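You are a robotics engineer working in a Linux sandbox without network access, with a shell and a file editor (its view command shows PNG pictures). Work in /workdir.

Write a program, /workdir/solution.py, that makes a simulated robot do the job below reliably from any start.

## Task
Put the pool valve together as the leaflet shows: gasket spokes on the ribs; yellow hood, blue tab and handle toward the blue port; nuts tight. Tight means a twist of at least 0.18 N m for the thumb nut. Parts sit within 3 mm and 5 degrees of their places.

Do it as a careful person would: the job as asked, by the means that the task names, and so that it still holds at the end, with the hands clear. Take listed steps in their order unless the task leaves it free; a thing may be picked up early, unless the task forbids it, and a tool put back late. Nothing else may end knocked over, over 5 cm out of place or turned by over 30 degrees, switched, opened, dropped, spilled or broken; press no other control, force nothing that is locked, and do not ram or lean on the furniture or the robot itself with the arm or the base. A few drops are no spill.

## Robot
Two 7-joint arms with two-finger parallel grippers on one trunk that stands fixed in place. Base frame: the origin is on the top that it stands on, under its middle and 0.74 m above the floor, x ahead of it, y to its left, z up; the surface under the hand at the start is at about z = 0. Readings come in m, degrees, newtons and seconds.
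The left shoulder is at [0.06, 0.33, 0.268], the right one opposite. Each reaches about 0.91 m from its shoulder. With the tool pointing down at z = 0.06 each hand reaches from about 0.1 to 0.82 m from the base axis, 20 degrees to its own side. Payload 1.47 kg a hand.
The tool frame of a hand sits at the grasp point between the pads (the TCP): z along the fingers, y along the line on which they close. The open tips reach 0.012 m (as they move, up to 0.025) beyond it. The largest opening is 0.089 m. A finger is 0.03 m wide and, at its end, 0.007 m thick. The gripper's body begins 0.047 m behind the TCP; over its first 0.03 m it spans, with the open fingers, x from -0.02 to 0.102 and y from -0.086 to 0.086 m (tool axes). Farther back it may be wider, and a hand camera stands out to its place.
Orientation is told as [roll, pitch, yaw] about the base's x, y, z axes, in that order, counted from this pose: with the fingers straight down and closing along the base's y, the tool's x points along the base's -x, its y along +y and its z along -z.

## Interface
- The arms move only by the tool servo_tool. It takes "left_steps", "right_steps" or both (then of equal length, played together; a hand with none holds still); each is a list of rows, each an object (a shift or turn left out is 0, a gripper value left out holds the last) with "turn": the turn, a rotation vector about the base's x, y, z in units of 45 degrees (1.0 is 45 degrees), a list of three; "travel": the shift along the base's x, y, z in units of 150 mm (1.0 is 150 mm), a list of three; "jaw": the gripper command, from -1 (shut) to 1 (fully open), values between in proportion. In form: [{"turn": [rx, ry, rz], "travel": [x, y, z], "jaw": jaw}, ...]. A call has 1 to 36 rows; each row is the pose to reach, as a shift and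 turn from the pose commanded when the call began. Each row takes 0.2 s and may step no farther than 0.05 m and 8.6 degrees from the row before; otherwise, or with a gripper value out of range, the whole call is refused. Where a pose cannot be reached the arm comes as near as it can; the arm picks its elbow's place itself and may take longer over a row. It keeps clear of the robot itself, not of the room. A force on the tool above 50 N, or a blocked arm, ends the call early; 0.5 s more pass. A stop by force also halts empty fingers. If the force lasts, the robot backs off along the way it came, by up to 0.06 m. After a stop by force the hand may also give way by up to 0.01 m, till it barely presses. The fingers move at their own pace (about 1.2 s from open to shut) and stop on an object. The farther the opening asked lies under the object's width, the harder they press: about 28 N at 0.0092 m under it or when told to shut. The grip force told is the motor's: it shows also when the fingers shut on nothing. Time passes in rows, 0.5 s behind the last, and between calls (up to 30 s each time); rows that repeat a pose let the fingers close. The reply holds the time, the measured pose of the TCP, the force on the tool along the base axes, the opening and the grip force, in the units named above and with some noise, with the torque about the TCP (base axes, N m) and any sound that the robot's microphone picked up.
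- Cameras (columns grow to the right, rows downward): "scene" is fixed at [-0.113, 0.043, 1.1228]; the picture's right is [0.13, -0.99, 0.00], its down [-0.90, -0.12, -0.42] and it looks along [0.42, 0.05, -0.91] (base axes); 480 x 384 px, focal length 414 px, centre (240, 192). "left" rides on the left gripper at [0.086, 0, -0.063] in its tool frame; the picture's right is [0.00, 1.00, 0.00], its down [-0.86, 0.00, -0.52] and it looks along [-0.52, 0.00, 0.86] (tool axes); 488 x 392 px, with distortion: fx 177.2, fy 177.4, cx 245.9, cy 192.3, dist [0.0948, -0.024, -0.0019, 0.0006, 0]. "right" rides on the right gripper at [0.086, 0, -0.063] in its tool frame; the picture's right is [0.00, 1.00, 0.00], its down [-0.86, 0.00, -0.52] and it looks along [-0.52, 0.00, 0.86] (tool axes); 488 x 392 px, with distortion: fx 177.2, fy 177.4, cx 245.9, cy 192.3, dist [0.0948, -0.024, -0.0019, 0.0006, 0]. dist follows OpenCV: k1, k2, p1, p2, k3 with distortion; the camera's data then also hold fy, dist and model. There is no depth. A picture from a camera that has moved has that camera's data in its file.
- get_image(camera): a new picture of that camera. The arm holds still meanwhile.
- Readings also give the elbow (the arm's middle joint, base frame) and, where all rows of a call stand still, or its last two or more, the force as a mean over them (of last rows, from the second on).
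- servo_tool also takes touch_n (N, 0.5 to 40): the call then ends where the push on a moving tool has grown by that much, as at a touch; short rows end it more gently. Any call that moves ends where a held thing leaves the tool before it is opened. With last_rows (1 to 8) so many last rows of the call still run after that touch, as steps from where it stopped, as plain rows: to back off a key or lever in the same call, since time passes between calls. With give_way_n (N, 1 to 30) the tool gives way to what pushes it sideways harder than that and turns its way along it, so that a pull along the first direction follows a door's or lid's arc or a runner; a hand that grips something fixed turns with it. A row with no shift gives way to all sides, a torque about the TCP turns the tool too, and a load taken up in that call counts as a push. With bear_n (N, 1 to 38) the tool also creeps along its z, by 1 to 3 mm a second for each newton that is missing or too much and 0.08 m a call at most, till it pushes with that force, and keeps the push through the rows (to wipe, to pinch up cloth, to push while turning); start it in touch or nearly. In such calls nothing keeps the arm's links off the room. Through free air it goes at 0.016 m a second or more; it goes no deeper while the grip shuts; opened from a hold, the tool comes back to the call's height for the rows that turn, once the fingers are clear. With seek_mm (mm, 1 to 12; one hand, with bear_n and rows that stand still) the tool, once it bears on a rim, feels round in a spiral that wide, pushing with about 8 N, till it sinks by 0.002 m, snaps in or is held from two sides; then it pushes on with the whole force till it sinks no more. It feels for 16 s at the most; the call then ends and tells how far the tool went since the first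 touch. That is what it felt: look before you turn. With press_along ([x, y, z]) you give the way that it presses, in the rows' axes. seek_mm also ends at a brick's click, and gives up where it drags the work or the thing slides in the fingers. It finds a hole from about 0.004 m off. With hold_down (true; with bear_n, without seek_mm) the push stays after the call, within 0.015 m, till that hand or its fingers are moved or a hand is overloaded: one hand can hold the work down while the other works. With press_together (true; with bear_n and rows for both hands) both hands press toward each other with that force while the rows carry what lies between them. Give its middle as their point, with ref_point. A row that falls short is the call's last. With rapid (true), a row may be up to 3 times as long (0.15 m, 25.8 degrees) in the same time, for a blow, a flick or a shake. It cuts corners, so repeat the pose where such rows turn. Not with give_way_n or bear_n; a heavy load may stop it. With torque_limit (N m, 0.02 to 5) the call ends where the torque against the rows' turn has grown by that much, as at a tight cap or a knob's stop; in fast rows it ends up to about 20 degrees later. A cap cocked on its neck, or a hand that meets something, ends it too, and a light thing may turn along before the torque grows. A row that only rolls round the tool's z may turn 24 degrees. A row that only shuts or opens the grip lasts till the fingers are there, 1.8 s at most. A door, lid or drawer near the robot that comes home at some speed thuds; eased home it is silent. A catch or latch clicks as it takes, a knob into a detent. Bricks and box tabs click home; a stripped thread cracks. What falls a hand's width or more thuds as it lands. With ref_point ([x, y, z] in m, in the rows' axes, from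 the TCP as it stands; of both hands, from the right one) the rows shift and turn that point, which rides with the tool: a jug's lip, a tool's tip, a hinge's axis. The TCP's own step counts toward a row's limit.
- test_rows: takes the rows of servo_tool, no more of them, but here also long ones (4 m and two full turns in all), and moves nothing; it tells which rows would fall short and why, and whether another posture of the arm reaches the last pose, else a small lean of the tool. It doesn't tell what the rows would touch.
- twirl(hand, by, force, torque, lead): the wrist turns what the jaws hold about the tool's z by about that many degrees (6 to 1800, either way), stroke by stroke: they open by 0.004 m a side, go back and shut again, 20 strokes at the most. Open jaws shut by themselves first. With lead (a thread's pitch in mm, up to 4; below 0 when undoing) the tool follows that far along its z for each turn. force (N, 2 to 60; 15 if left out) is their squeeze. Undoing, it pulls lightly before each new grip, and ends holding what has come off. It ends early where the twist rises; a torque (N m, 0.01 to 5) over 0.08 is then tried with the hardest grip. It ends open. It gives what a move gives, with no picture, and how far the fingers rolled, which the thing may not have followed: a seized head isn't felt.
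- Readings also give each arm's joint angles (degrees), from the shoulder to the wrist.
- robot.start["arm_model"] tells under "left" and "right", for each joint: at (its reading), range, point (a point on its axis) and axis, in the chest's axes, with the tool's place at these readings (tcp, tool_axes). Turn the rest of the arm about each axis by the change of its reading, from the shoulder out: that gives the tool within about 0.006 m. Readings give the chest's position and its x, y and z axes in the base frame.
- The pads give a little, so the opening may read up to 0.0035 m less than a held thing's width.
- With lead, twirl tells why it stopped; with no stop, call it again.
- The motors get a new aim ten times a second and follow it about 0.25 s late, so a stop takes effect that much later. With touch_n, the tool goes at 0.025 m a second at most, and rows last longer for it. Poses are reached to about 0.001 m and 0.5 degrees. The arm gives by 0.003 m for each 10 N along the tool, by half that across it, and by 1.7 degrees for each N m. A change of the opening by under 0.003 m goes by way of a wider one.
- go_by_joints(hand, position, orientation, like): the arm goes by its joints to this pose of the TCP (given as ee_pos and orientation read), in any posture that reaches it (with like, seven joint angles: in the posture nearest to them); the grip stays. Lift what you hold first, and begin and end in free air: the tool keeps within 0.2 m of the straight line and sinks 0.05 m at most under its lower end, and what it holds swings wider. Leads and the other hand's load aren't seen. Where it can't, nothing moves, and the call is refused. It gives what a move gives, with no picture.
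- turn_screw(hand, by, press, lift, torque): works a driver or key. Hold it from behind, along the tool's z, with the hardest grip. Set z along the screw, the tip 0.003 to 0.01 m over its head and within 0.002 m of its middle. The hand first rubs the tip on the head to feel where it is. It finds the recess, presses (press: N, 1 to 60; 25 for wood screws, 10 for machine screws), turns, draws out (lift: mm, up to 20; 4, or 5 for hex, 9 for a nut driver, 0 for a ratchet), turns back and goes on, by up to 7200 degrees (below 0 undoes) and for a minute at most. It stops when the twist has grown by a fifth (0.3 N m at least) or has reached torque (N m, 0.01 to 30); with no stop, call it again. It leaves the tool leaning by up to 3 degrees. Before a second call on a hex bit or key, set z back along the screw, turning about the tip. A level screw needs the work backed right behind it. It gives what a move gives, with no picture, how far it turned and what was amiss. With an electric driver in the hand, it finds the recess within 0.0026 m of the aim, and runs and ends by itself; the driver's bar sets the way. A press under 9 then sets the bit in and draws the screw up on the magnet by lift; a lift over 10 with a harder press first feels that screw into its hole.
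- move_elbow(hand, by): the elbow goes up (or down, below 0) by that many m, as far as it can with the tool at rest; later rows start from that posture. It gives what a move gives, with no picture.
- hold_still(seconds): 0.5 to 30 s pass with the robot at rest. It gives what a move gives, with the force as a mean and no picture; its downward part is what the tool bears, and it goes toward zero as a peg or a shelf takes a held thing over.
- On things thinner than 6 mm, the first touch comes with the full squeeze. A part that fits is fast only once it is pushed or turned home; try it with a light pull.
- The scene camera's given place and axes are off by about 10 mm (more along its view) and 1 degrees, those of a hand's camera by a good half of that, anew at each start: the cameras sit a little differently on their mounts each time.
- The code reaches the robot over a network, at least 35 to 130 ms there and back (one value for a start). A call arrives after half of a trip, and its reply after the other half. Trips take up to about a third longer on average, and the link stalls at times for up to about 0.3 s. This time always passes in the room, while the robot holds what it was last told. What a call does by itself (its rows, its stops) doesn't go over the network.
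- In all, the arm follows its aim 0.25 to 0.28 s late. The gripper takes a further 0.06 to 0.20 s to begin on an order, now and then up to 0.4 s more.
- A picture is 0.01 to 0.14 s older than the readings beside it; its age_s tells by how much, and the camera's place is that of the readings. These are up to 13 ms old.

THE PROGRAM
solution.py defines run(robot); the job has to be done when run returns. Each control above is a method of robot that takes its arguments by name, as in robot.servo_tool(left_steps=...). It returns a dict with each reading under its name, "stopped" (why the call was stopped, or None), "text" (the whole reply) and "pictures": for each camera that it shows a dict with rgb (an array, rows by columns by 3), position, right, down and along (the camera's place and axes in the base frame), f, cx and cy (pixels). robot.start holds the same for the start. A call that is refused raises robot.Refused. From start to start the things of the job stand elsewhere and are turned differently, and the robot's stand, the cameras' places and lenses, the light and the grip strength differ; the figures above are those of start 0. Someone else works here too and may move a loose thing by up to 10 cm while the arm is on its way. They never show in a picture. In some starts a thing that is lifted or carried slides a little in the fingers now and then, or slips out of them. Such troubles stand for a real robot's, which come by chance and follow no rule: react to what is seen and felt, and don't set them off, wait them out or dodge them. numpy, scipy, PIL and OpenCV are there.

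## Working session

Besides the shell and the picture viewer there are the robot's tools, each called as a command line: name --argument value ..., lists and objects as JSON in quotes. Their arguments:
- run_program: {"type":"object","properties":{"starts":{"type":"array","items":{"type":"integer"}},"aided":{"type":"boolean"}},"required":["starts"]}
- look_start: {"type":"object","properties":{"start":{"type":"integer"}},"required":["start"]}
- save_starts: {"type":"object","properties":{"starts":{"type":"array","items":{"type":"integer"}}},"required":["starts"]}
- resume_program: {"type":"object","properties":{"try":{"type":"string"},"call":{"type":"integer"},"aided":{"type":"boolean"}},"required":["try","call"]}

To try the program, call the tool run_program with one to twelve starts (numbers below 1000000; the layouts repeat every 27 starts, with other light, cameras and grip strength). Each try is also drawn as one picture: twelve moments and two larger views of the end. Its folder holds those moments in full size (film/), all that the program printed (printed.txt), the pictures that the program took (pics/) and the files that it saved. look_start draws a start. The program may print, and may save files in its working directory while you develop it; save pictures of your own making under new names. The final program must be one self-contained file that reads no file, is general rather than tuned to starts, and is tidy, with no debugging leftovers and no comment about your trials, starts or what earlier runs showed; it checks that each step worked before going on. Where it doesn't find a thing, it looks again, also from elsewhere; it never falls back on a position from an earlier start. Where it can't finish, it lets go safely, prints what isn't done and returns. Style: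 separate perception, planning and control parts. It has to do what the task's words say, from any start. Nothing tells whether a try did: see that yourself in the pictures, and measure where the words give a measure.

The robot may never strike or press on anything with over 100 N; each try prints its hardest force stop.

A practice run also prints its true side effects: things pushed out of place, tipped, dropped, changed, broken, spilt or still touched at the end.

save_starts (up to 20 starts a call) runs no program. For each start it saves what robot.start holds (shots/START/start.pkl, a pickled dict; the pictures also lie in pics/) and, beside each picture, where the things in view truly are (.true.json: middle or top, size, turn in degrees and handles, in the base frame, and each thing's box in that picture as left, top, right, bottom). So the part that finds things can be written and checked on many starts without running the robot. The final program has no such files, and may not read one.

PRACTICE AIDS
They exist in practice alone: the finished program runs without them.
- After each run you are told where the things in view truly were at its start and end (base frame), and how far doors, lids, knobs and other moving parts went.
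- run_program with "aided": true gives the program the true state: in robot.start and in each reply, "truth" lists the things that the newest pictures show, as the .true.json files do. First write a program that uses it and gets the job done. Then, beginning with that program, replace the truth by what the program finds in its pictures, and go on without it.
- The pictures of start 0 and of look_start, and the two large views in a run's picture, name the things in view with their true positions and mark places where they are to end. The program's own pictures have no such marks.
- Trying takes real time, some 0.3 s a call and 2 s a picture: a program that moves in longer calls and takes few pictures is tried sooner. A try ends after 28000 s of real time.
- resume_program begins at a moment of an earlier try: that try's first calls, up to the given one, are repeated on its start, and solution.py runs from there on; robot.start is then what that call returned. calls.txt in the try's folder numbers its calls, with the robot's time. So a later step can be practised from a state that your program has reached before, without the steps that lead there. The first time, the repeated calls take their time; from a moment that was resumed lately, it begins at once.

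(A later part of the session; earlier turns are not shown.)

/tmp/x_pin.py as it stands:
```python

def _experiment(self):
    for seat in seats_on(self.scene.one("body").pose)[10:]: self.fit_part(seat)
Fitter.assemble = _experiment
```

```bash
cd /workdir; ls; ls src dev | head -200; cmp solution.py final_v2.py && echo same; wc -l src/*.py
```

```text
dev
final_v1.py
final_v2.py
o.png
o1.png
o2.png
pics
runs
shots
solution.py
src
src_v2
start0
dev:
bodies.json
build.py
devtail.py
e1.py
e2.py
e3.py
e4.py
e5.py
e6.py
ed.py
eng.py
guardb.pkl
kin.py
m2.pkl
mont.py
old
probe1.py
probe2.py
replay.py
show.sh
state204.py
t1.py
t10.py
t100.py
t101.py
t102.py
t103.py
t104.py
t105.py
t106.py
t107.py
t108.py
t11.py
t110.py
t111.py
t112.py
t113.py
t114.py
t115.py
t12.py
t120.py
t121.py
t122.py
t13.py
t14.py
t15.py
t16.py
t17.py
t18.py
t19.py
t2.py
t20.py
t21.py
t22.py
t23.py
t24.py
t25.py
t26.py
t27.py
t28.py
t29.py
t3.py
t30.py
t31.py
t32.py
t33.py
t34.py
t35.py
t36.py
t37.py
t38.py
t4.py
t40.py
t41.py
t42.py
t43.py
t44.py
t45.py
t46.py
t47.py
t48.py
t49.py
t5.py
t50.py
t51.py
t52.py
t53.py
t54.py
t55.py
t56.py
t57.py
t58.py
t59.py
t6.py
t60.py
t61.py
t62.py
t63.py
t64.py
t7.py
t70.py
t71.py
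t72.py
t73.py
t74.py
t75.py
t76.py
t77.py
t78.py
t79.py
t8.py
t80.py
t81.py
t82.py
t83.py
t84.py
t85.py
t86.py
t87.py
t88.py
t89.py
t9.py
t90.py
t91.py
t92.py
t93.py
t94.py
t95.py
t96.py
t97.py
unused.py
x1.py
x_drop.py
x_faults.py
x_guard.py
x_many.py
x_pin.py
xlib.py

src:
a_geometry.py
b_models.py
c_view.py
d_search.py
e_scene.py
f_reach.py
g_plan.py
h_arm.py
i_workplace.py
j_job.py
same
   228 src/a_geometry.py
   127 src/b_models.py
   223 src/c_view.py
   311 src/d_search.py
   210 src/e_scene.py
   215 src/f_reach.py
   423 src/g_plan.py
   135 src/h_arm.py
   216 src/i_workplace.py
   387 src/j_job.py
  2475 total
```

```bash
cd /workdir; cat notes.txt | tail -60; cat dev/t122.py; cat dev/x_pin.py
```

```text
exec(open('/workdir/dev/t121.py').read().split("K=KINDS")[0])
K=KINDS['pin']; seat=seats_on(sc.one('body').pose)[-1]
pin=Thing(K,upright(0.45,-0.3,0.0156)); sc.things.append(pin)
Rr=W.routes(pin,seat); P=Rr.picks(Rr.grips)
print(len(P),[(round(c,1),round(180-(pin.pose@g.tool).tilt)) for c,h,g in P][::6])
gs=[g for g in Rr.grips if 130<(pin.pose@g.tool).tilt<140]
print(len(gs),hand_heights([pin.pose@g.tool for g in gs[:4]],gs[0].opening))
print([Rr.to_table(ON_SIDE,W.arms[1],g).cost for g in gs[:8]])

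# ---- practice: only the steps that the pin needs, then the pin again and again with faults ----
_seats_on = seats_on
def seats_on(body): return [s for s in _seats_on(body) if s.kind.name not in ('washer', 'spring', 'nut')]
_insert = Fitter.insert
def _insert_faulty(F, arm, seat, goal):
    if seat.kind.name != 'pin': return _insert(F, arm, seat, goal)
    F._pull = False
    if not hasattr(F, '_plan'):
        k = int(abs(F.robot.start['left_ee_pos'][0]) * 1e4) % 3
        F._plan = [('drop', 17 - 3 * k), ('stop', 20 - k), ('aside', (3, -3, 3)[k]), ('drop', 21 + k)]
    if not F._plan: return _insert(F, arm, seat, goal)
    what, much = F._plan.pop(0); note('FAULT', what, much)
    if what == 'aside':
        goal = goal.shifted(much * MM * np.cross(seat.way, Z)); arm.move(goal.shifted(seat.back) @ arm.grip.tool, speed=0.03)
        return _insert(F, arm, seat, goal)
    left = (goal.p - arm.held.pose.p) @ seat.way
    if not arm.move(arm.tool.shifted(seat.way * (left - much * MM)), speed=0.01, touch_n=3):
        note('FAULT not reached'); F._plan.insert(0, (what, much)) if not getattr(F, '_again', 0) else None; F._again = 1
        return _insert(F, arm, seat, goal)
    if what == 'drop':
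        thing = arm.held; arm.held, thing.astray = None, True
        arm.set_fingers(arm.gap + 0.012)
        raise Setback('let go on purpose')
Fitter.insert = _insert_faulty
_confirm = Fitter.confirm
def _confirm_again(F, arm, part, seat):
    if seat.kind.name == 'pin' and getattr(F, '_pull', False):
        F._pull = False; note('FAULT pulling')
        off = lambda g: np.dot(arm.tool.apart(drawn_back(part.pose @ g.tool, HOVER)), (1e3, 1))
        return F.grasp(arm, part, min(grips_for('pin', False), key=off))
    _confirm(F, arm, part, seat)
    if seat.kind.name == 'pin':
        note('DONE pin')
        F._pulls = getattr(F, '_pulls', 0) + 1
        if F._plan and F._pulls < 6:
            seat.part, part.placed, part.doubts, seat.turns, F._pull = None, False, 2, 0, True
Fitter.confirm = _confirm_againcat: notes.txt: No such file or directory
```

```bash
cd /workdir; cat src/g_plan.py
```

```text
# ======================================================================================
# Planning: how to hold each part, and where it goes
# ======================================================================================

HOVER = 0.07
THREAD_LENGTH, THREAD_PITCH = 0.0065, 0.001
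SHORTEST_STROKE = 56
PIN_LODGED = 0.0165
AWKWARD = 7.0
STANCES = {"rotor": [rotation(X, 16)], "handle": [ON_SIDE, ON_SIDE.T, rotation(Y, -22)], "pin": [ON_SIDE, FLAT],
           "nut": [FLAT, ON_SIDE], "spring": [FLAT, ON_SIDE]}
AROUND = [(np.array([*polar(1, turn), 0]), np.array([*polar(1, turn + 90), 0])) for turn in range(0, 180, 10)]


class Grip:
    """A way to hold a thing: the tool's pose in the thing's frame, and the width between the pads.

    It still holds if the fingers come to a stop up to `spare` short of that pose. A grip that is
    only planned asks for more `clearance` round the hand than one that has been taken.
    In a `makeshift` one the thing may turn, so it only serves to carry it to a better place.
    """

    def __init__(self, tool, point, width, opening, spare=0.0, cost=0.0, clearance=0.8 * MM, makeshift=False):
        self.tool, self.point, self.width, self.opening = tool, point, width, opening
        self.spare, self.cost, self.clearance, self.makeshift = spare, cost, clearance, makeshift


def pinches(point, closing, down, width, play, depth, leans=(0,), rise=15.0, cost=0.0):
    """Grips round a point (mm), with the camera on either side and the tool leaning about the closing line.

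    The pads' lowest corner passes the point by `depth`; at the point their edge lies at most `rise` higher.
    """
    grips = []
    for y in (closing, -closing):
        for lean in leans:
            z = rotation(y, lean) @ down
            x, sine = np.cross(y, z), np.sin(np.radians(abs(lean)))
            along = min(15.0, rise / max(sine, 1e-6))
            edge = np.add(point, (depth - along * sine) * down) + (15 - along) * np.sign(lean) * x
            place = edge * MM - tip_reach(width * MM) * z
            grips.append(Grip(Pose(place, np.c_[x, y, z]), np.multiply(point, MM), width * MM, (width + play) * MM,
                              max(2.5, 0.7 * min(depth, 8)) * MM, cost + abs(lean) / 30))
    return grips


def round_pinches(height, width, play, depth, leans, rise=15.0, cost=0.0):
    return [grip for _, closing in AROUND
            for grip in pinches((0, 0, height), closing, -Z, width, play, depth, leans, rise, cost)]


def slanted_pinches(height, width):
    """Grips that serve a short cylinder both when it stands and when it lies."""
    return [grip for out, closing in AROUND[::9] for side in (-1, 1) for end in (-1, 1)
            for grip in pinches((0, 0, height), closing, unit(side * out + end * Z), width, 14, 0.5, cost=2.0)]


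def lying_pinches(height, width, leans, endwise=False):
    """Grips across a short cylinder that lies, or on its two ends, for places too tight for a slanted hand."""
    return [grip for out, closing in AROUND[::9] for side in (-1, 1)
            for grip in pinches((0, 0, height), Z if endwise else closing, side * out, width, 12, 8, leans, 4.5, 2.0)]


def on_stem_flat(leans=(0,)):
    return pinches((0, 0, 79), Y, -Z, 7.6, 24, 9, leans)


def over_cheeks(down):
    """Grips on either end of the pin's head, which lean so that the pads pass over the cheeks of its cradle.

    The one next to the shank is the surer, but leaves no room to put the pin in.
    """
    return [grip for end, depth, way, cost in ((-16, 6.3, 1, 2.0), (-4.4, 4.8, -1, 0.0))
            for grip in pinches((0, 0, end), np.cross(Z, down), down, 16, 5, depth, (-18, 18), cost=cost)
            if way * grip.tool.R[2, 2] > 0]


def makeshift_grips(thing):
    """Grips from above in every direction, for a small thing that lies where its proper grips have no room."""
    shape, middle, grips = thing.kind.shape, thing.middle / MM, []
    points = thing.pose(np.vstack([shape.inner, shape.corners])) / MM - middle
    deepest = min(-points[:, 2].min() - 2, 7)
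    for (out, closing), aside, depth in product(AROUND, (0, -5, 5, -10, 10, -20, 20), (deepest, -4)):
        between = points[np.abs(points @ out - aside) < 15]
        reached = between[between[:, 2] > -depth + 5 * (depth < 0)]
        if (abs(aside) + 2 < shape.radius / MM and len(reached) and np.ptp(reached @ out) > 11
                and np.ptp(reached @ closing) > np.ptp(between @ closing) - 1.5):
            low, high = (between @ closing).min(), (between @ closing).max()
            centre = middle + aside * out + (low + high) / 2 * closing
            grips += pinches(centre, closing, -Z, high - low, 7, depth, (0,) if aside or depth < 0 else (0, -20, 20, -40, 40),
                             abs(depth), (high - low + abs(aside) - depth) / 20)
    return [Grip(thing.pose.inv @ grip.tool, thing.pose.inv(grip.point), grip.width, 0.004 * np.ceil(grip.opening / 0.004),
                 grip.spare, grip.cost, makeshift=True) for grip in grips]


@lru_cache(maxsize=None)
def grips_for(name, on_rest):
    """The grips for a kind of thing; `on_rest` tells that it lies on a wooden rest."""
    few, many = (0, -15, 15), (0, -15, 15, -28, 28)
    most = (*many, -7, 7, -40, 40)
    if name == "gasket":
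        return [grip for turn in range(0, 360, 60) for grip in pinches(
            (*polar(30, turn), 4), np.array([*polar(1, turn + 90), 0]), -Z, 7.1, 7.5, 2.7, few)]
    if name == "rotor":
        return on_stem_flat(many) + round_pinches(50, 17.8, 20, 14, (0, -20, 20, -40, 40), cost=1.0) + [
            grip for turn in range(60, 301, 30) for grip in pinches(
                (*polar(47, turn), 3), Z, np.array([*polar(-1, turn), 0]), 10, 20, 11, (0, -20, 20), cost=1.0)]
    if name == "washer":
        return round_pinches(3, 34, 12, 1.8, most, rise=1.8)
    if name == "spring":
        return round_pinches(12, 30, 16, 6, most, rise=5) + slanted_pinches(12, 30) + lying_pinches(12, 30, many)
    if name == "cover":
        return round_pinches(26, 52, 22, 13, many)
    if name == "nut":
        knob_down = [grip for _, closing in AROUND[::9] for grip in pinches((0, 0, 11.5), closing, Z, 25.2, 14, 4.3, (-45, 45), 4.3)]
        return (round_pinches(11.5, 25.2, 16, 7, most, rise=5) + slanted_pinches(11.5, 25.2) + knob_down
                + lying_pinches(11.5, 25.2, many) + lying_pinches(8.5, 17, many, endwise=True))
    if name == "handle":
        return [grip for x, cost in ((-4, 0), (32, 0.6)) for grip in pinches((x, 0, 12), Y, -Z, 25.2, 17, 8, many, cost=cost)] + [
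            grip for x, z, slope, width, cost in ((33, 12, 0, 22.8, 0), (95, 16.7, 10.5, 17, 0.6)) for side in (-Y, Y)
            for grip in pinches((x, 0, z), rotation(Y, -slope) @ Z, side, width, 18, 8, many, cost=cost)] + [
            grip for side in (-Y, Y) for grip in pinches((63.7, 0, -17.5), X, side, 19.7, 14, 7, cost=2.5)] + [
            grip for x in (-4, 32, 85) for grip in pinches((x, 0, 12), Y, Z, 25.2, 17, 7, (0, -30, 30, -45, 45), 7, 1.0)]
    in_cradle = [grip for down in (X, Y, -X, -Y) for grip in over_cheeks(down)]
    if on_rest:
        return in_cradle
    lying = [grip for down in (X, Y, -X, -Y) for grip in pinches((0, 0, -16), np.cross(Z, down), down, 16, 12, 6)]
    return in_cradle + lying + round_pinches(-7, 16, 12, 7.2, (0, -45, 45), rise=7.2, cost=2.0)


class Seat:
    """Where a part belongs on the valve, and the way along which it gets there from `run` m before.

    The hand brings it to within `short` m of there, and something else does the rest.
    """

    def __init__(self, name, pose, run, way=-Z, short=0.0):
        self.kind, self.pose, self.way, self.back = KINDS[name], pose, way, -way * (run - short)
        self.part, self.turns = None, 0
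        self.goals = [pose.shifted(-way * short) @ upright(0, 0, 0, turn) for turn in range(0, 360, self.kind.period or 15)]

    def miss(self, pose):
        """By how many m and degrees a part at this pose is off the seat; a small part's play counts less."""
        local = self.pose.inv @ pose
        twist = abs(wrap(local.yaw, self.kind.period)) if self.kind.period else 0.0
        if self.kind.shape.small:
            return np.linalg.norm(local.p * (0.6, 0.6, 1.2)), 0.6 * local.tilt
        return np.linalg.norm(local.p), np.hypot(local.tilt, twist)

    def fits(self, pose, most_shift=0.004, most_turn=4.0):
        shift, turn = self.miss(pose)
        return shift < most_shift and turn < most_turn

    def engages(self, pose):
        """Whether a part at this pose is somewhere on its way in."""
        off = pose.p - self.goals[0].p
        leeway = 0.016 if self.kind.name == "pin" else 0.008
        return np.linalg.norm(np.cross(off, self.way)) < leeway and (self.back - off) @ self.way < 0

    def lacking(self, pose):
        """How far a part at this pose has yet to go along its way in."""
        return (self.pose.p - pose.p) @ self.way

    def part_way(self):
        """Poses of the pin when it is left somewhere on its way in; the farther out it is, the more it may sag."""
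        return [self.pose.shifted(-out * MM * self.way).turned(rotation(np.cross(self.way, Z), sag), self.pose.p)
                for out in range(0, 28, 3) for sag in range(3, 4 + out + out // 4, 8)]

    def lodges(self, pin):
        """Whether the pin is so far in that a push may get it home."""
        return self.engages(pin.pose) and self.lacking(pin.pose) < PIN_LODGED and pin.doubts < 2

    def bears(self, nut):
        """Whether a nut stands on this stud; from above its two ends are hard to tell apart."""
        return np.linalg.norm((nut.middle - self.pose.p)[:2]) < 0.008 and abs(nut.pose.R[2, 2]) > 0.9 and nut.doubts < 2


def seats_on(body):
    """The leaflet's steps in their order; x of the body points to its blue port."""
    def at(height, place=(0, 0)):
        return body @ Pose(np.array([place[0], place[1], height]) * MM)

    return [Seat("gasket", at(50), 0.044), Seat("rotor", at(60), 0.036), Seat("washer", at(78.3), 0.079, short=0.002),
            Seat("spring", at(84.3), 0.073), Seat("cover", at(85), 0.071),
            *[Seat("nut", at(93, stud), 0.02, short=THREAD_LENGTH) for stud in STUDS], Seat("handle", at(127), 0.03),
            Seat("pin", at(139.4, (0, -12.2)) @ Pose(R=rotation(X, -90)), 0.038, way=body.R @ Y)]


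def pushers(seat):
    """The two tool poses in which the side of the shut fingers lies against the head of the seated pin."""
    behind_head = seat.pose((0, 0, PIN.corners[:, 2].min() - 0.0148))
    return [Pose(behind_head + (tip_reach(0) - 0.005) * Z, np.c_[level, np.cross(-Z, level), -Z]) for level in (seat.way, -seat.way)]


class Stroke:
    """A sweep of the hand round a stud: from a pose, clockwise by `span` degrees."""

    def __init__(self, cost, start, span):
        self.cost, self.start, self.span = cost, start, span

    def at(self, degrees):
        """The tool's pose so far along; it sinks with the thread."""
        return self.start.turned(rotation(Z, -degrees)).shifted(THREAD_PITCH * (self.span / 2 - degrees) / 360 * Z)

    def progress(self, tool):
        return wrap(self.start.yaw - tool.yaw - self.span / 2) + self.span / 2


class Planner:
    """Rates one arm's poses among the obstacles; a cost is infinite where something cannot be done.

    `shortfalls` lists the poses that the arm has failed to reach.
    """

    def __init__(self, linkage, obstacles, table, shortfalls):
        self.linkage, self.obstacles, self.table, self.shortfalls = linkage, obstacles, table, shortfalls

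    def risks(self, tools):
        """Per tool pose a cost for being near the other arm's base, or like a pose that was not reached; twice rules it out."""
        p, R = stack(tools)
        from_base = carried(tools, np.array([-0.15 * Z, CAMERA.p]))[..., :2] - self.linkage.shoulder[:2] * (1, -1)
        cost = 2 * ramp(np.linalg.norm(from_base, axis=2) + (0, 0.04), 0.24, 0.16).max(1)
        failures = sum((ramp(np.linalg.norm(p - pose.p, axis=1), 0.1, 0.03) * ramp((R * pose.R).sum((1, 2)), 1.5, 2.9)
                        for pose in self.shortfalls), np.zeros(len(p)))
        return np.where(failures < 1.8, cost + 3 * failures, np.inf)

    def costs(self, tools, gap, backs, least=0.8 * MM):
        """Per tool pose the cost of being there and of backing away from it by its vector."""
        tools, backs = np.array(tools), np.broadcast_to(backs, (len(tools), 3))
        line = [[tool.shifted(share * back) for tool, back in zip(tools, backs)] for share in (0, 0.2, 0.5, 1)]
        free = np.min([hand_clearances(poses, gap, self.obstacles) for poses in line], axis=0)
        lean = np.array([180 - tool.tilt for tool in tools])
        costs = np.where((free > least) & (hand_heights(tools, gap) > 0.5 * MM) & (lean < 65),
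                         ramp(free, least + 0.007, least) + lean / 40, np.inf)
        fine = np.flatnonzero(np.isfinite(costs))
        if len(fine):
            ends = [poses[i] for poses in (line[0], line[-1]) for i in fine]
            costs[fine] += (strains(self.linkage, ends, self.obstacles) + self.risks(ends)).reshape(2, -1).max(0)
        return costs

    def pick_costs(self, thing, grips):
        """Per grip the cost of taking a thing with it; one that is like two that missed is ruled out."""
        costs = np.array([grip.cost for grip in grips])
        for opening in {grip.opening for grip in grips}:
            group = [i for i, grip in enumerate(grips) if grip.opening == opening]
            tools = [thing.pose @ grips[i].tool for i in group]
            costs[group] += self.costs(tools, opening, [-HOVER * tool.R[:, 2] for tool in tools])
            points = carried(tools, hand_balls(round(opening, 3))[0])
            from_rests = np.where(points[..., 2] < RESTS_TOP, self.table.from_rests(points), np.inf)
            costs[group] += ramp(from_rests, 0.012, 0.002).sum(1) / 8 + 6 * thing.elusive * ramp(from_rests.min(1), 0.007, 0.0)
            p, R = stack(tools)
            failures = sum(ramp(np.abs(R[:, :, 1] @ miss.R[:, 1]), 0.75, 1) * ramp(R[:, :, 2] @ miss.R[:, 2], 0.9, 1)
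                           * ramp(np.linalg.norm(p - miss.p, axis=1), 0.025, 0.005) for miss in thing.misses)
            costs[group] += np.where(failures < 1.6, 1.5 * failures, np.inf)
        return costs

    def best_placing(self, grip, goals, back):
        """The cost and the best of the goals for a thing that is held with this grip."""
        costs = self.costs([goal @ grip.tool for goal in goals], grip.opening, back, grip.clearance)
        return costs.min(), goals[costs.argmin()]

    def best_stroke(self, seat, gap):
        """A long and easy stroke round a nut's stud; near an arm's base only a leaning hand has one."""
        strokes, spans = [], np.arange(SHORTEST_STROKE, 320, 8)
        for lean in (0, -10, 10, -20, 20):
            tools = [facing(seat.pose((0, 0, (30 + abs(lean) / 10) * MM)), -turn, lean) for turn in range(0, 360, 8)]
            costs = self.costs(tools, gap, HOVER * Z) + 2 * self.risks(tools) + 2 * bool(lean)
            joints = self.linkage.solve(tools)[0]
            costs[(np.abs(joints[:, 6]) > 158) | (np.abs(joints - np.roll(joints, 1, 0)).max(1) > 25)] = np.inf
            for first, tool in enumerate(tools):
                totals = (np.cumsum(np.roll(costs, -first))[spans // 8] * 8 + 1000) / spans
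                strokes.append(Stroke(totals.min(), tool, int(spans[totals.argmin()])))
        return cheapest(strokes)

    def free_spots(self, kind, near, shunned, count=3):
        """Places on the bare table where a thing may be set down, roomy ones near a point and far from some others first."""
        spots = table_grid(WORK_AREA, 0.03).reshape(-1, 3)
        reach = np.linalg.norm((spots - self.linkage.shoulder)[:, :2], axis=1)
        spots = spots[(reach > 0.25) & (reach < 0.55) & (self.table.inside(spots) > 0.12) & (spots[:, 0] > 0.15)]
        room = np.minimum(self.table.from_clutter(spots), clearances(spots[:, None] + 0.005 * Z, 0.0, self.obstacles, 0.2))
        room -= kind.shape.radius
        aversion = sum(ramp(np.linalg.norm(spots - place, axis=1), 0.1, 0.0) for place in shunned)
        order = np.argsort(np.linalg.norm(spots - near, axis=1) + ramp(room, 0.06, 0.0) + aversion)
        return spots[order][room[order] > 0.005][:count]

    def best_look(self, poses, gap=FULL_GAP):
        """The first of the poses that is easy to reach, else the easiest, else None."""
        costs = self.costs(poses, gap, 0.02 * Z, least=0.012) - [(180 - pose.tilt) / 40 for pose in poses]
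        return poses[(np.maximum(costs, 0.6) + 0.01 * np.arange(len(poses))).argmin()] if np.isfinite(costs.min()) else None


def grips_agree(first, second):
    """Whether two hands can hold a thing at once with these grips, and each can come and go."""
    if not 70 < angle_between(first.tool.R[:, 2], second.tool.R[:, 2]) < 130:
        return False
    for staying, moving in ((first, second), (second, first)):
        centres, radii = hand_balls(round(staying.width + 0.006, 3))
        line = [drawn_back(moving.tool, by) for by in (0, 0.015, 0.04)]
        if hand_clearances(line, moving.opening, [(Cloud(centres, radii), staying.tool)]).min() < 0.005:
            return False
    return True


def best_meeting(giver, taker, given, taken, thing):
    """The cost and the pose of a thing at which two hands, leaning evenly, can both hold it."""
    level = Rotation.align_vectors([-Z], [unit(given.R[:, 2] + taken.R[:, 2])])[0].as_matrix()
    across, apart = level @ (taken.R[:, 2] - given.R[:, 2]), giver.linkage.shoulder - taker.linkage.shoulder
    square_on = np.degrees(np.arctan2(apart[1], apart[0]) - np.arctan2(across[1], across[0]))
    poses = [Pose((x, y, z), rotation(Z, square_on + turn) @ level) for x in (0.3, 0.38, 0.46) for y in (-0.12, 0, 0.12)
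             for z in (0.13, 0.21) for turn in (0, -25, 25)]
    costs = np.array([np.linalg.norm(pose.p - thing.middle) + 4 * pose.p[2] for pose in poses])
    for planner, holds in ((giver, given), (taker, taken)):
        tools = [pose @ holds for pose in poses]
        costs += planner.costs(tools, 0.045, [-HOVER * tool.R[:, 2] for tool in tools], least=0.025)
    costs[clearances(carried(poses, thing.kind.shape.corners), 0.0, giver.obstacles) < 0.02] = np.inf
    return costs.min(), poses[costs.argmin()]


class Leg:
    """Where a held thing goes next: onto its seat, into the other hand with the grip `taken`, or onto the table."""

    def __init__(self, cost, goal=None, seat=None, taken=None):
        self.cost, self.goal, self.seat, self.taken = cost, goal, seat, taken


def cheapest(legs):
    return min(legs, key=lambda leg: leg.cost, default=Leg(np.inf))


class Routes:
    """The ways for a thing to go, best first: straight to its seat, through the other hand, or by the table.

    `planners` has a planner for each of the two hands. Without a seat the thing is only put aside,
    and one whose hold is in doubt goes by the table if it can.
    """

    def __init__(self, planners, thing, seat):
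        self.planners, self.thing, self.seat, self.dead_ends = planners, thing, seat, []
        self.grips = grips_for(thing.kind.name, thing.on_rest)
        self.onward = [self.to_seat, self.to_other_hand] if seat else []
        aside = [partial(self.to_table, stance) for stance in STANCES.get(thing.kind.name, [FLAT])]
        self.ways = aside + self.onward if thing.doubts > 1 else self.onward + aside

    def to_seat(self, hand, grip):
        return Leg(*self.planners[hand].best_placing(grip, self.seat.goals, self.seat.back), seat=self.seat)

    def to_other_hand(self, hand, grip):
        other = next(other for other in self.planners if other is not hand)
        offers = sorted(((taken.cost + self.to_seat(other, taken).cost, taken) for taken in self.grips
                         if grips_agree(grip, taken)), key=by_score)
        legs = []
        for onward, taken in offers[:3]:
            cost, meeting = best_meeting(self.planners[hand], self.planners[other], grip.tool, taken.tool, self.thing)
            legs.append(Leg(cost + onward, meeting, taken=taken))
        return cheapest(legs)

    def to_table(self, stance, hand, grip):
        kind, planner = self.thing.kind, self.planners[hand]
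        spins = [stance @ rotation(Z, spin) for spin in range(0, 360, 360 if kind.period else 10)]
        spin = min(spins, key=lambda R: (R @ grip.tool.R)[2, 2])
        rests = [resting(kind.shape, rotation(Z, yaw) @ spin) for yaw in range(0, 360, 30)]
        goals = [rest.shifted(spot) for spot in planner.free_spots(kind, self.thing.middle, self.dead_ends) for rest in rests]
        if not goals:
            return Leg(np.inf)
        drop = max(0.0, MM - hand_heights([goals[0] @ grip.tool], grip.opening)[0])
        cost, goal = planner.best_placing(grip, [goal.shifted(drop * Z) for goal in goals], HOVER * Z)
        return Leg(cost + drop / 0.005 if drop < 0.008 else np.inf, goal)

    def to_table_unturned(self, hand, grip):
        return self.to_table(self.thing.pose.R, hand, grip)

    def next_leg(self, hand, grip):
        """The best leg for a thing that is in hand, or None; of places on the table, one is sought from which it can go on."""
        tried = []
        for _ in range(5):
            legs = (way(hand, grip) for way in ([] if grip.makeshift else self.ways) + [self.to_table_unturned])
            leg = next((leg for leg in legs if np.isfinite(leg.cost)), None)
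            if leg is None:
                break
            if leg.seat or leg.taken or not self.seat or self.leads_on(leg.goal):
                return leg
            tried.append(leg)
            self.dead_ends.append(leg.goal.p)
        return tried[0] if tried else None

    def leads_on(self, pose):
        """Whether the thing, set down at a pose, could go from there to its seat without a further stop on the table."""
        routes = Routes(self.planners, Thing(self.thing.kind, pose), self.seat)
        return routes.best_among([pick for pick in routes.picks(routes.grips)[:25] if pick[0] < AWKWARD], routes.onward) is not None

    def picks(self, grips):
        """(cost, hand, grip) of the ways to take the thing up, cheapest first; a hand that is near is preferred."""
        return sorted(((cost + np.linalg.norm(self.thing.middle - hand.tool.p) / 2, hand, grip)
                       for hand, planner in self.planners.items()
                       for cost, grip in zip(planner.pick_costs(self.thing, grips), grips) if np.isfinite(cost)), key=by_score)

    def best_pick(self):
        """The hand and the grip with which the best way begins, or None.

        For a small thing that is not on its rest, a longer way beats an awkward grip.
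        """
        proper, small = self.picks(self.grips), self.thing.kind.shape.small
        limit = AWKWARD - 3 * self.thing.elusive if small and not self.thing.on_rest else np.inf
        easy = [pick for pick in proper if pick[0] < limit]
        best = self.best_among(easy, self.ways)
        if best is None and small:
            awkward = proper[len(easy):]
            makeshift = [pick for pick in self.picks(makeshift_grips(self.thing)) if not awkward or pick[0] < awkward[0][0]]
            best = self.best_among(makeshift, [self.to_table_unturned]) or self.best_among(awkward, self.ways)
        return best

    def best_among(self, picks, ways):
        for way in ways:
            least, best = np.inf, None
            for cost, hand, grip in picks[:80]:
                if cost + 0.3 < least and (best is None or way != self.to_other_hand or cost < picks[0][0] + 0.7):
                    total = cost + way(hand, grip).cost
                    if total < least:
                        least, best = total, (hand, grip)
            if best:
                note("choose", self.thing.kind.name, self.thing.pose, getattr(way, "__name__", "table"), least, best[0].side, self.thing.pose @ best[1].tool)
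                return best
        return None
```

```bash
cd /workdir; cat src/j_job.py
```

```text
# ======================================================================================
# Control: the job
# ======================================================================================

NUT_TWISTS = (0.31, 0.23)
ROUND_NUT, ON_NUT = 0.033, 0.0215
HEADROOM = 0.025
VALVE_TOP = 0.155
MOST_TURNS = 30
PIN_OFFSETS = ((0, 2.5), (0, -2.5), (2.5, 1), (-2.5, 1), (0, 5))
LEAST_EDGES = {"nut": 0.36, "handle": 0.36, "pin": 0.36}


class Fitter:
    """Takes the parts one by one and fits them to the valve.

    It is `shaken` after a setback, and the valve is `jolted` after an insertion that did not succeed.
    """

    def __init__(self, robot):
        self.robot, self.place = robot, Workplace(robot)
        self.scene, self.arms, self.seats = self.place.scene, self.place.arms, []
        self.shaken = self.jolted = self.squared = False

    def grasp(self, arm, thing, grip):
        """Brings the fingers in from over a grip, and shuts them."""
        goal, views, thing.views = thing.pose @ grip.tool, thing.views, []
        if arm.tool.apart(drawn_back(goal, HOVER))[0] > 0.025:
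            raise Setback(f"the {thing.kind.name} is not in front of the fingers")
        arm.aim_fingers(grip.opening)
        arm.move(drawn_back(goal, HOVER - 0.01), speed=0.01)
        if arm.move(drawn_back(goal, 0.012), touch_n=4):
            arm.settle(drawn_back(goal, 0.012))
            arm.move(goal, touch_n=4)
        note("  at grip", (arm.tool.p - goal.p) * 1e3, arm.stopped)
        if arm.tool.apart(goal)[0] > grip.spare or not arm.clasp(thing, grip):
            thing.misses.append(goal)
            if thing.elusive and len(views) > 1:
                self.scene.table.redraw_rests(views, self.scene.solids(), thing.middle)
            arm.set_fingers(max(grip.opening, arm.gap + 0.004))
            arm.move(drawn_back(arm.tool, HOVER), speed=0.08)
            raise Setback(f"the fingers missed the {thing.kind.name}")
        thing.misses.clear()

    def parts_for(self, seat):
        name = seat.kind.name
        if not self.scene.loose(name):
            self.place.find(name)
        return sorted(self.scene.loose(name), key=lambda thing: np.linalg.norm(thing.middle - seat.pose.p))

    def fetch(self, parts, seat):
        """Takes up the first of the parts for a seat that a hand can get at, or first what lies on it or hems it in."""
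        tops = [(self.scene.riders(part) + [part])[0] for part in parts]
        beside = self.scene.neighbours(tops[0])
        for thing in beside + tops if tops[0].elusive and len(tops[0].misses) > 1 else tops + beside:
            pick = self.place.routes(thing, seat if thing in parts else None).best_pick()
            if pick:
                break
        else:
            tops[-1].astray = True
            raise Setback(f"there is no way to take the {tops[-1].kind.name} as it seems to lie")
        arm, grip = pick
        ready = self.place.close_in(arm, thing, grip)
        if thing in parts and seat.fits(thing.pose):
            self.confirm(arm, thing, seat)
        elif ready:
            self.grasp(arm, thing, grip)

    def lift(self, arm, seat):
        """Takes the held thing clear of what it lay on, or back out of its seat."""
        thing = arm.held
        if seat and seat.engages(thing.pose):
            out = ((seat.goals[0].p + seat.back - thing.pose.p) @ seat.way) * seat.way
            arm.move(arm.tool.shifted(out), touch_n=15)
        elif thing.bottom < RESTS_TOP:
            aside = out_from_under(thing.corners, self.scene.one("body").pose)
            if aside.any():
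                arm.move(arm.tool.shifted(aside + 0.004 * Z), speed=0.04)
        clear = (VALVE_TOP if self.scene.over_valve(thing.middle) else RESTS_TOP) + HEADROOM
        rise = clear - thing.bottom
        if rise > 0.005:
            arm.move(arm.tool.shifted(Z * min(0.01, rise / 2)), arm.tool.shifted(rise * Z), speed=0.08)

    def withdraw(self, arm, height):
        arm.move(arm.tool.shifted(Z * max(0.03, height - arm.tool.p[2])), speed=0.1)

    def hand_over(self, giver, leg):
        thing, taker = giver.held, self.place.other(giver)
        self.place.travel(giver, leg.goal @ giver.grip.tool)
        self.place.regard(giver)
        taker.aim_fingers(FULL_GAP)
        self.place.travel(taker, drawn_back(thing.pose @ leg.taken.tool, HOVER), alone=False)
        self.place.regard(giver, taker)
        self.grasp(taker, thing, leg.taken)
        giver.let_go()
        giver.move(drawn_back(giver.tool, HOVER), speed=0.1)

    def set_down(self, arm, goal):
        self.place.travel(arm, goal.shifted((RESTS_TOP + HEADROOM) * Z) @ arm.grip.tool)
        self.place.regard(arm)
        arm.move(goal @ arm.grip.tool, touch_n=4)
        thing = arm.held
        arm.let_go()
        thing.pose, thing.doubts = thing.kind.canonical(thing.pose), min(thing.doubts, 1)
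        self.withdraw(arm, 0.12)

    def line_up(self, arm, seat, goal):
        """Brings the held part to the start of its way in."""
        start = goal.shifted(seat.back)
        self.place.travel(arm, start.shifted(HEADROOM * Z) @ arm.grip.tool)
        if self.place.regard(arm, way=seat.way) < LEAST_EDGES.get(seat.kind.name, 0.27) and arm.held.returns < 2:
            arm.held.doubts, arm.held.returns = 2, arm.held.returns + 1
            raise Setback(f"the {seat.kind.name} is not held as planned")
        arm.move(start @ arm.grip.tool, speed=0.05)
        arm.settle(start @ arm.grip.tool, seat.way)

    def insert(self, arm, seat, goal):
        """Pushes the held part home; where it catches, looks whether it slid, and the next time also feels for the way.

        The cover is not moved sideways for that, as it would drag the rotor round, and the pin
        is tried at places round its hole instead.
        """
        along = seat.way.tolist()

        def left():
            note("  insert", (arm.held.pose.p - goal.p) * 1e3, turn_between(goal.R, arm.held.pose.R), arm.stopped)
            return (goal.p - arm.held.pose.p) @ seat.way

        def look():
            self.place.regard(arm, way=seat.way)

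        def seek():
            arm.play([arm.tool], bear_n=8, seek_mm=4, press_along=along)

        def twist():
            widest = 90 * MM / seat.kind.shape.radius * 2
            turns = widest * np.sin(np.linspace(0, 2 * np.pi, 25))
            arm.play([arm.tool.turned(rotation(seat.way, turn), arm.held.pose.p) for turn in turns], bear_n=5, press_along=along)

        def start_over(aside, higher):
            start = goal.shifted(seat.back + (aside * np.cross(seat.way, Z) + higher * Z) * MM) @ arm.grip.tool
            arm.move(arm.tool.shifted(((start.p - arm.tool.p) @ seat.way) * seat.way), start, speed=0.03)
            arm.settle(start, seat.way)

        feels = {"cover": [twist], "rotor": [seek, twist, seek], "handle": [seek, twist, seek]}.get(seat.kind.name, [seek])
        remedies = [look] + (feels if arm.held.doubts else [])
        if seat.kind.name == "pin":
            remedies = [partial(start_over, *offset) for offset in PIN_OFFSETS]
        for remedy in [None] + remedies:
            if remedy:
                remedy()
            if left() >= 2.5 * MM:
                push = 6 if remedy and seat.kind.name != "pin" else 3
                arm.move(arm.tool.shifted(seat.way * (left() + 0.002)), speed=left() / 4, touch_n=push)
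            if left() < 2.5 * MM:
                return
        arm.held.doubts += 2 if seat.kind.name == "pin" else 1
        raise Setback(f"the {seat.kind.name} did not go in")

    def push_home(self, arm, seat, flush, force):
        """Pushes the pin up to its head with the side of the shut fingers."""
        arm.set_fingers(0.0)
        arm.move(flush.shifted(0.003 * seat.way), touch_n=force)
        note("  pushed", (arm.tool.p - flush.p) * 1e3, arm.gap, arm.stopped)
        arm.move(arm.tool.shifted(-0.008 * seat.way), speed=0.05)

    def finish_pin(self, arm, seat):
        """Takes the fingers from beside the head of the inserted pin to behind it, and pushes it home."""
        flush = max(pushers(seat), key=lambda pose: pose.R[:, 0] @ arm.tool.R[:, 0])
        arm.set_fingers(0.032)
        arm.move(arm.tool.shifted(-0.025 * seat.way), speed=0.05)
        arm.move(flush.shifted(-0.012 * seat.way), speed=0.05)
        self.push_home(arm, seat, flush, 4)

    def push_on(self, pin, seat):
        """Pushes home a pin that has stayed part way in, harder the second time."""
        pin.doubts += 1
        back, poses = -(PIN_LODGED + 0.008) * seat.way, pushers(seat)
        cost, arm, flush = min(((cost + np.linalg.norm(pin.middle - arm.tool.p), arm, flush) for arm in self.arms
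                                for cost, flush in zip(self.place.planner(arm, pin).costs(poses, 0.0, back), poses)), key=by_score)
        if np.isfinite(cost):
            self.straddle(arm, pin, flush.shifted(back), 0.0)
            self.push_home(arm, seat, flush, 4 + 3 * pin.doubts)
            self.withdraw(arm, 0.195)
            self.confirm(arm, pin, seat)

    def straddle(self, arm, thing, tool, gap):
        """Lowers the parted fingers round a thing on the valve."""
        arm.aim_fingers(gap)
        self.place.travel(arm, tool.shifted(0.04 * Z))
        if not arm.move(tool, touch_n=4):
            thing.astray = not thing.placed
            raise Setback(f"the fingers met something beside the {thing.kind.name}")
        arm.settle(tool)

    def square_up(self, rotor):
        """Finds the flat of the rotor's stem by pinching it, and undoes any turn that the parts slid over it have given it."""
        self.jolted, self.squared, grips = False, True, on_stem_flat()
        cost, arm, grip = min(((cost + np.linalg.norm(rotor.middle - arm.tool.p), arm, grip) for arm in self.arms
                               for cost, grip in zip(self.place.planner(arm, rotor).pick_costs(rotor, grips), grips)), key=by_score)
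        if np.isinf(cost):
            return
        square = rotor.pose @ grip.tool
        self.straddle(arm, rotor, square, grip.opening)
        for turn in (0, 30, -30, 60, -60):
            if turn:
                arm.move(square.turned(rotation(Z, turn)))
            arm.set_fingers(0.0)
            note("  squared", arm.tool, arm.gap, arm.torque)
            on_flat = arm.gap < grip.width + 2 * MM
            if on_flat and turn:
                arm.move(square, torque_limit=0.8)
                note("  turned back", arm.tool, arm.gap, arm.torque, arm.stopped)
            arm.set_fingers(grip.opening)
            if on_flat:
                break
        self.withdraw(arm, 0.195)

    def wrench(self, arm, stroke, twist):
        """Turns a nut on slowly with the hardest grip; True if the twist at the wrist rose that high."""
        arm.roll(stroke, min(stroke.progress(arm.tool), stroke.span - SHORTEST_STROKE), ROUND_NUT)
        arm.set_fingers(0.0)
        note("  gripped", arm.tool, arm.gap, arm.torque)
        turns = [arm.tool.turned(rotation(Z, -turn)) for turn in np.linspace(0, SHORTEST_STROKE, 20)]
        arm.play(turns, torque_limit=float(max(twist - arm.torque[2], 0.1)))
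        note("  wrench", twist, arm.tool, arm.gap, arm.torque, arm.stopped)
        return "torque" in (arm.stopped or "")

    def tighten(self, nut, seat):
        """Runs a nut down its stud in long strokes with a light grip, and makes it tight; gives the arm that did it."""
        strokes = {arm: self.place.planner(arm, nut).best_stroke(seat, ROUND_NUT) for arm in self.arms}
        arm = min(self.arms, key=lambda arm: strokes[arm].cost + np.linalg.norm(nut.middle - arm.tool.p))
        stroke = strokes[arm]
        note("  strokes", arm.side, stroke.cost, stroke.start, stroke.span)
        if np.isinf(stroke.cost):
            raise Unfinished("no hand can turn a nut on its stud")
        self.straddle(arm, nut, stroke.at(stroke.span / 2), 0.04)
        stroke = arm.trimmed(stroke)
        note("  trimmed", stroke.start, stroke.span)
        for turned in range(0, 4500, stroke.span):
            arm.roll(stroke, 0, ROUND_NUT)
            free = arm.roll(stroke, stroke.span, ON_NUT, torque_limit=0.1)
            note("  stroke", arm.tool, stroke.progress(arm.tool), arm.gap, arm.joints.round())
            if arm.gap < ON_NUT + MM:
                nut.astray = True
                raise Setback("there is no nut on the stud")
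            if (not free or turned > 2600) and any(self.wrench(arm, stroke, twist) for twist in NUT_TWISTS):
                nut.pose = seat.pose
                arm.set_fingers(0.04)
                self.withdraw(arm, 0.17)
                return arm
        nut.doubts = 2
        raise Setback("a nut did not become tight")

    def confirm(self, arm, part, seat):
        """Finishes a part that lies on its seat, and checks it there."""
        if seat.kind.name == "nut":
            arm = self.tighten(part, seat)
        if not self.place.inspect(arm, part, seat):
            raise Setback(f"the {seat.kind.name} does not sit right")
        seat.part, part.placed, self.jolted = part, True, False
        for each in self.arms:
            each.shortfalls.clear()

    def carry_on(self, arm, seat):
        """Takes the held thing one leg further."""
        thing = arm.held
        own_seat = seat if thing.kind is seat.kind else None
        self.lift(arm, own_seat)
        leg = self.place.routes(thing, own_seat).next_leg(arm, arm.grip)
        if leg is None:
            raise Unfinished(f"the {thing.kind.name} cannot be brought to its place")
        if leg.taken:
            self.hand_over(arm, leg)
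        elif not leg.seat:
            self.set_down(arm, leg.goal)
        else:
            self.line_up(arm, seat, leg.goal)
            self.jolted = True
            self.insert(arm, seat, leg.goal)
            if seat.kind.name == "spring":
                arm.settle(leg.goal.shifted(MM * Z) @ arm.grip.tool)
            arm.let_go()
            if seat.kind.name == "pin":
                self.finish_pin(arm, seat)
            self.withdraw(arm, 0.17 if seat.kind.name == "nut" else 0.195)
            thing.pose, thing.doubts = Pose(seat.pose.p, leg.goal.R), 0
            self.confirm(arm, thing, seat)

    def recover(self, seat):
        """After a setback: frees the empty hands, and looks for what has gone astray."""
        for arm in self.arms:
            if not arm.held and arm.tool.p[2] < 0.18:
                arm.set_fingers(min(arm.gap + 0.01, FULL_GAP))
                self.withdraw(arm, 0.2)
        for thing in [thing for thing in self.scene.things if thing.astray]:
            if thing.kind.name == "pin" == seat.kind.name and seat.engages(thing.pose):
                self.place.sight_pin(self.place.look_over(seat.pose.p + seat.back / 2, 0.17), thing, seat)
            if thing.astray:
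                self.scene.forget(thing)
                self.place.find(thing.kind.name, [thing.middle])
        self.shaken = False

    def review(self, seat):
        """Checks that a failed insertion has left the part before it on its seat."""
        self.jolted = False
        views = self.place.look_over(seat.pose.p, 0.17)
        if views and not self.place.judge(views, seat.part, seat):
            seat.part.placed, seat.part = False, None

    def see_to_pin(self, pin, seat):
        """Pushes the pin if it is far enough in, else fetches it: by way of the table if it hangs out or has eluded the fingers."""
        if seat.lodges(pin):
            self.push_on(pin, seat)
        else:
            if seat.engages(pin.pose) or pin.on_rest and seat.turns > 1:
                pin.doubts = 2
            self.fetch([pin], seat)

    def advance(self, seat):
        """Does the next thing toward filling a seat."""
        holder = next((arm for arm in self.arms if arm.held), None)
        before = self.seats[self.seats.index(seat) - 1]
        if self.shaken:
            self.recover(seat)
        elif holder:
            self.carry_on(holder, seat)
        elif self.jolted and before.part and seat.kind.name in ("cover", "pin"):
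            self.review(before)
        elif seat.kind.name == "handle" and (self.jolted or not self.squared):
            self.square_up(self.seats[1].part)
        else:
            parts = self.parts_for(seat)
            if seat.kind.name == "nut" and seat.bears(parts[0]):
                self.confirm(None, parts[0], seat)
            elif seat.kind.name == "pin":
                self.see_to_pin(parts[0], seat)
            else:
                self.fetch(parts, seat)

    def unfilled(self):
        return [seat for seat in self.seats if not seat.part]

    def assemble(self):
        self.place.survey()
        self.seats = seats_on(self.scene.one("body").pose)
        while self.unfilled():
            seat = self.unfilled()[0]
            seat.turns += 1
            if seat.turns > MOST_TURNS:
                raise Unfinished(f"too many setbacks with the {seat.kind.name}")
            try:
                self.advance(seat)
            except (Setback, self.robot.Refused) as setback:
                print(f"Setback: {setback}.")
                note("SETBACK", setback)
                self.shaken = True

    def leave(self):
        """Puts down what a hand still holds, and takes both hands clear."""
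        for arm in self.arms:
            try:
                if arm.held:
                    self.lift(arm, None)
                    leg = self.place.routes(arm.held, None).next_leg(arm, arm.grip)
                    if leg:
                        self.set_down(arm, leg.goal)
                    else:
                        arm.move(arm.tool.shifted(-Z * arm.held.bottom), touch_n=4)
                        arm.let_go()
                if arm.tool.p[2] < 0.28:
                    self.withdraw(arm, 0.3)
            except Exception as reason:
                print(f"The {arm.side} hand could not be taken clear: {reason}.")


def run(robot):
    fitter = Fitter(robot)
    try:
        fitter.assemble()
        print("The valve is assembled.")
    except Exception as reason:
        note(traceback.format_exc())
        names = [seat.kind.name for seat in fitter.unfilled()] or ["any part"]
        print(f"Stopped: {reason}. Not fitted: {', '.join(names)}.")
    fitter.leave()
```

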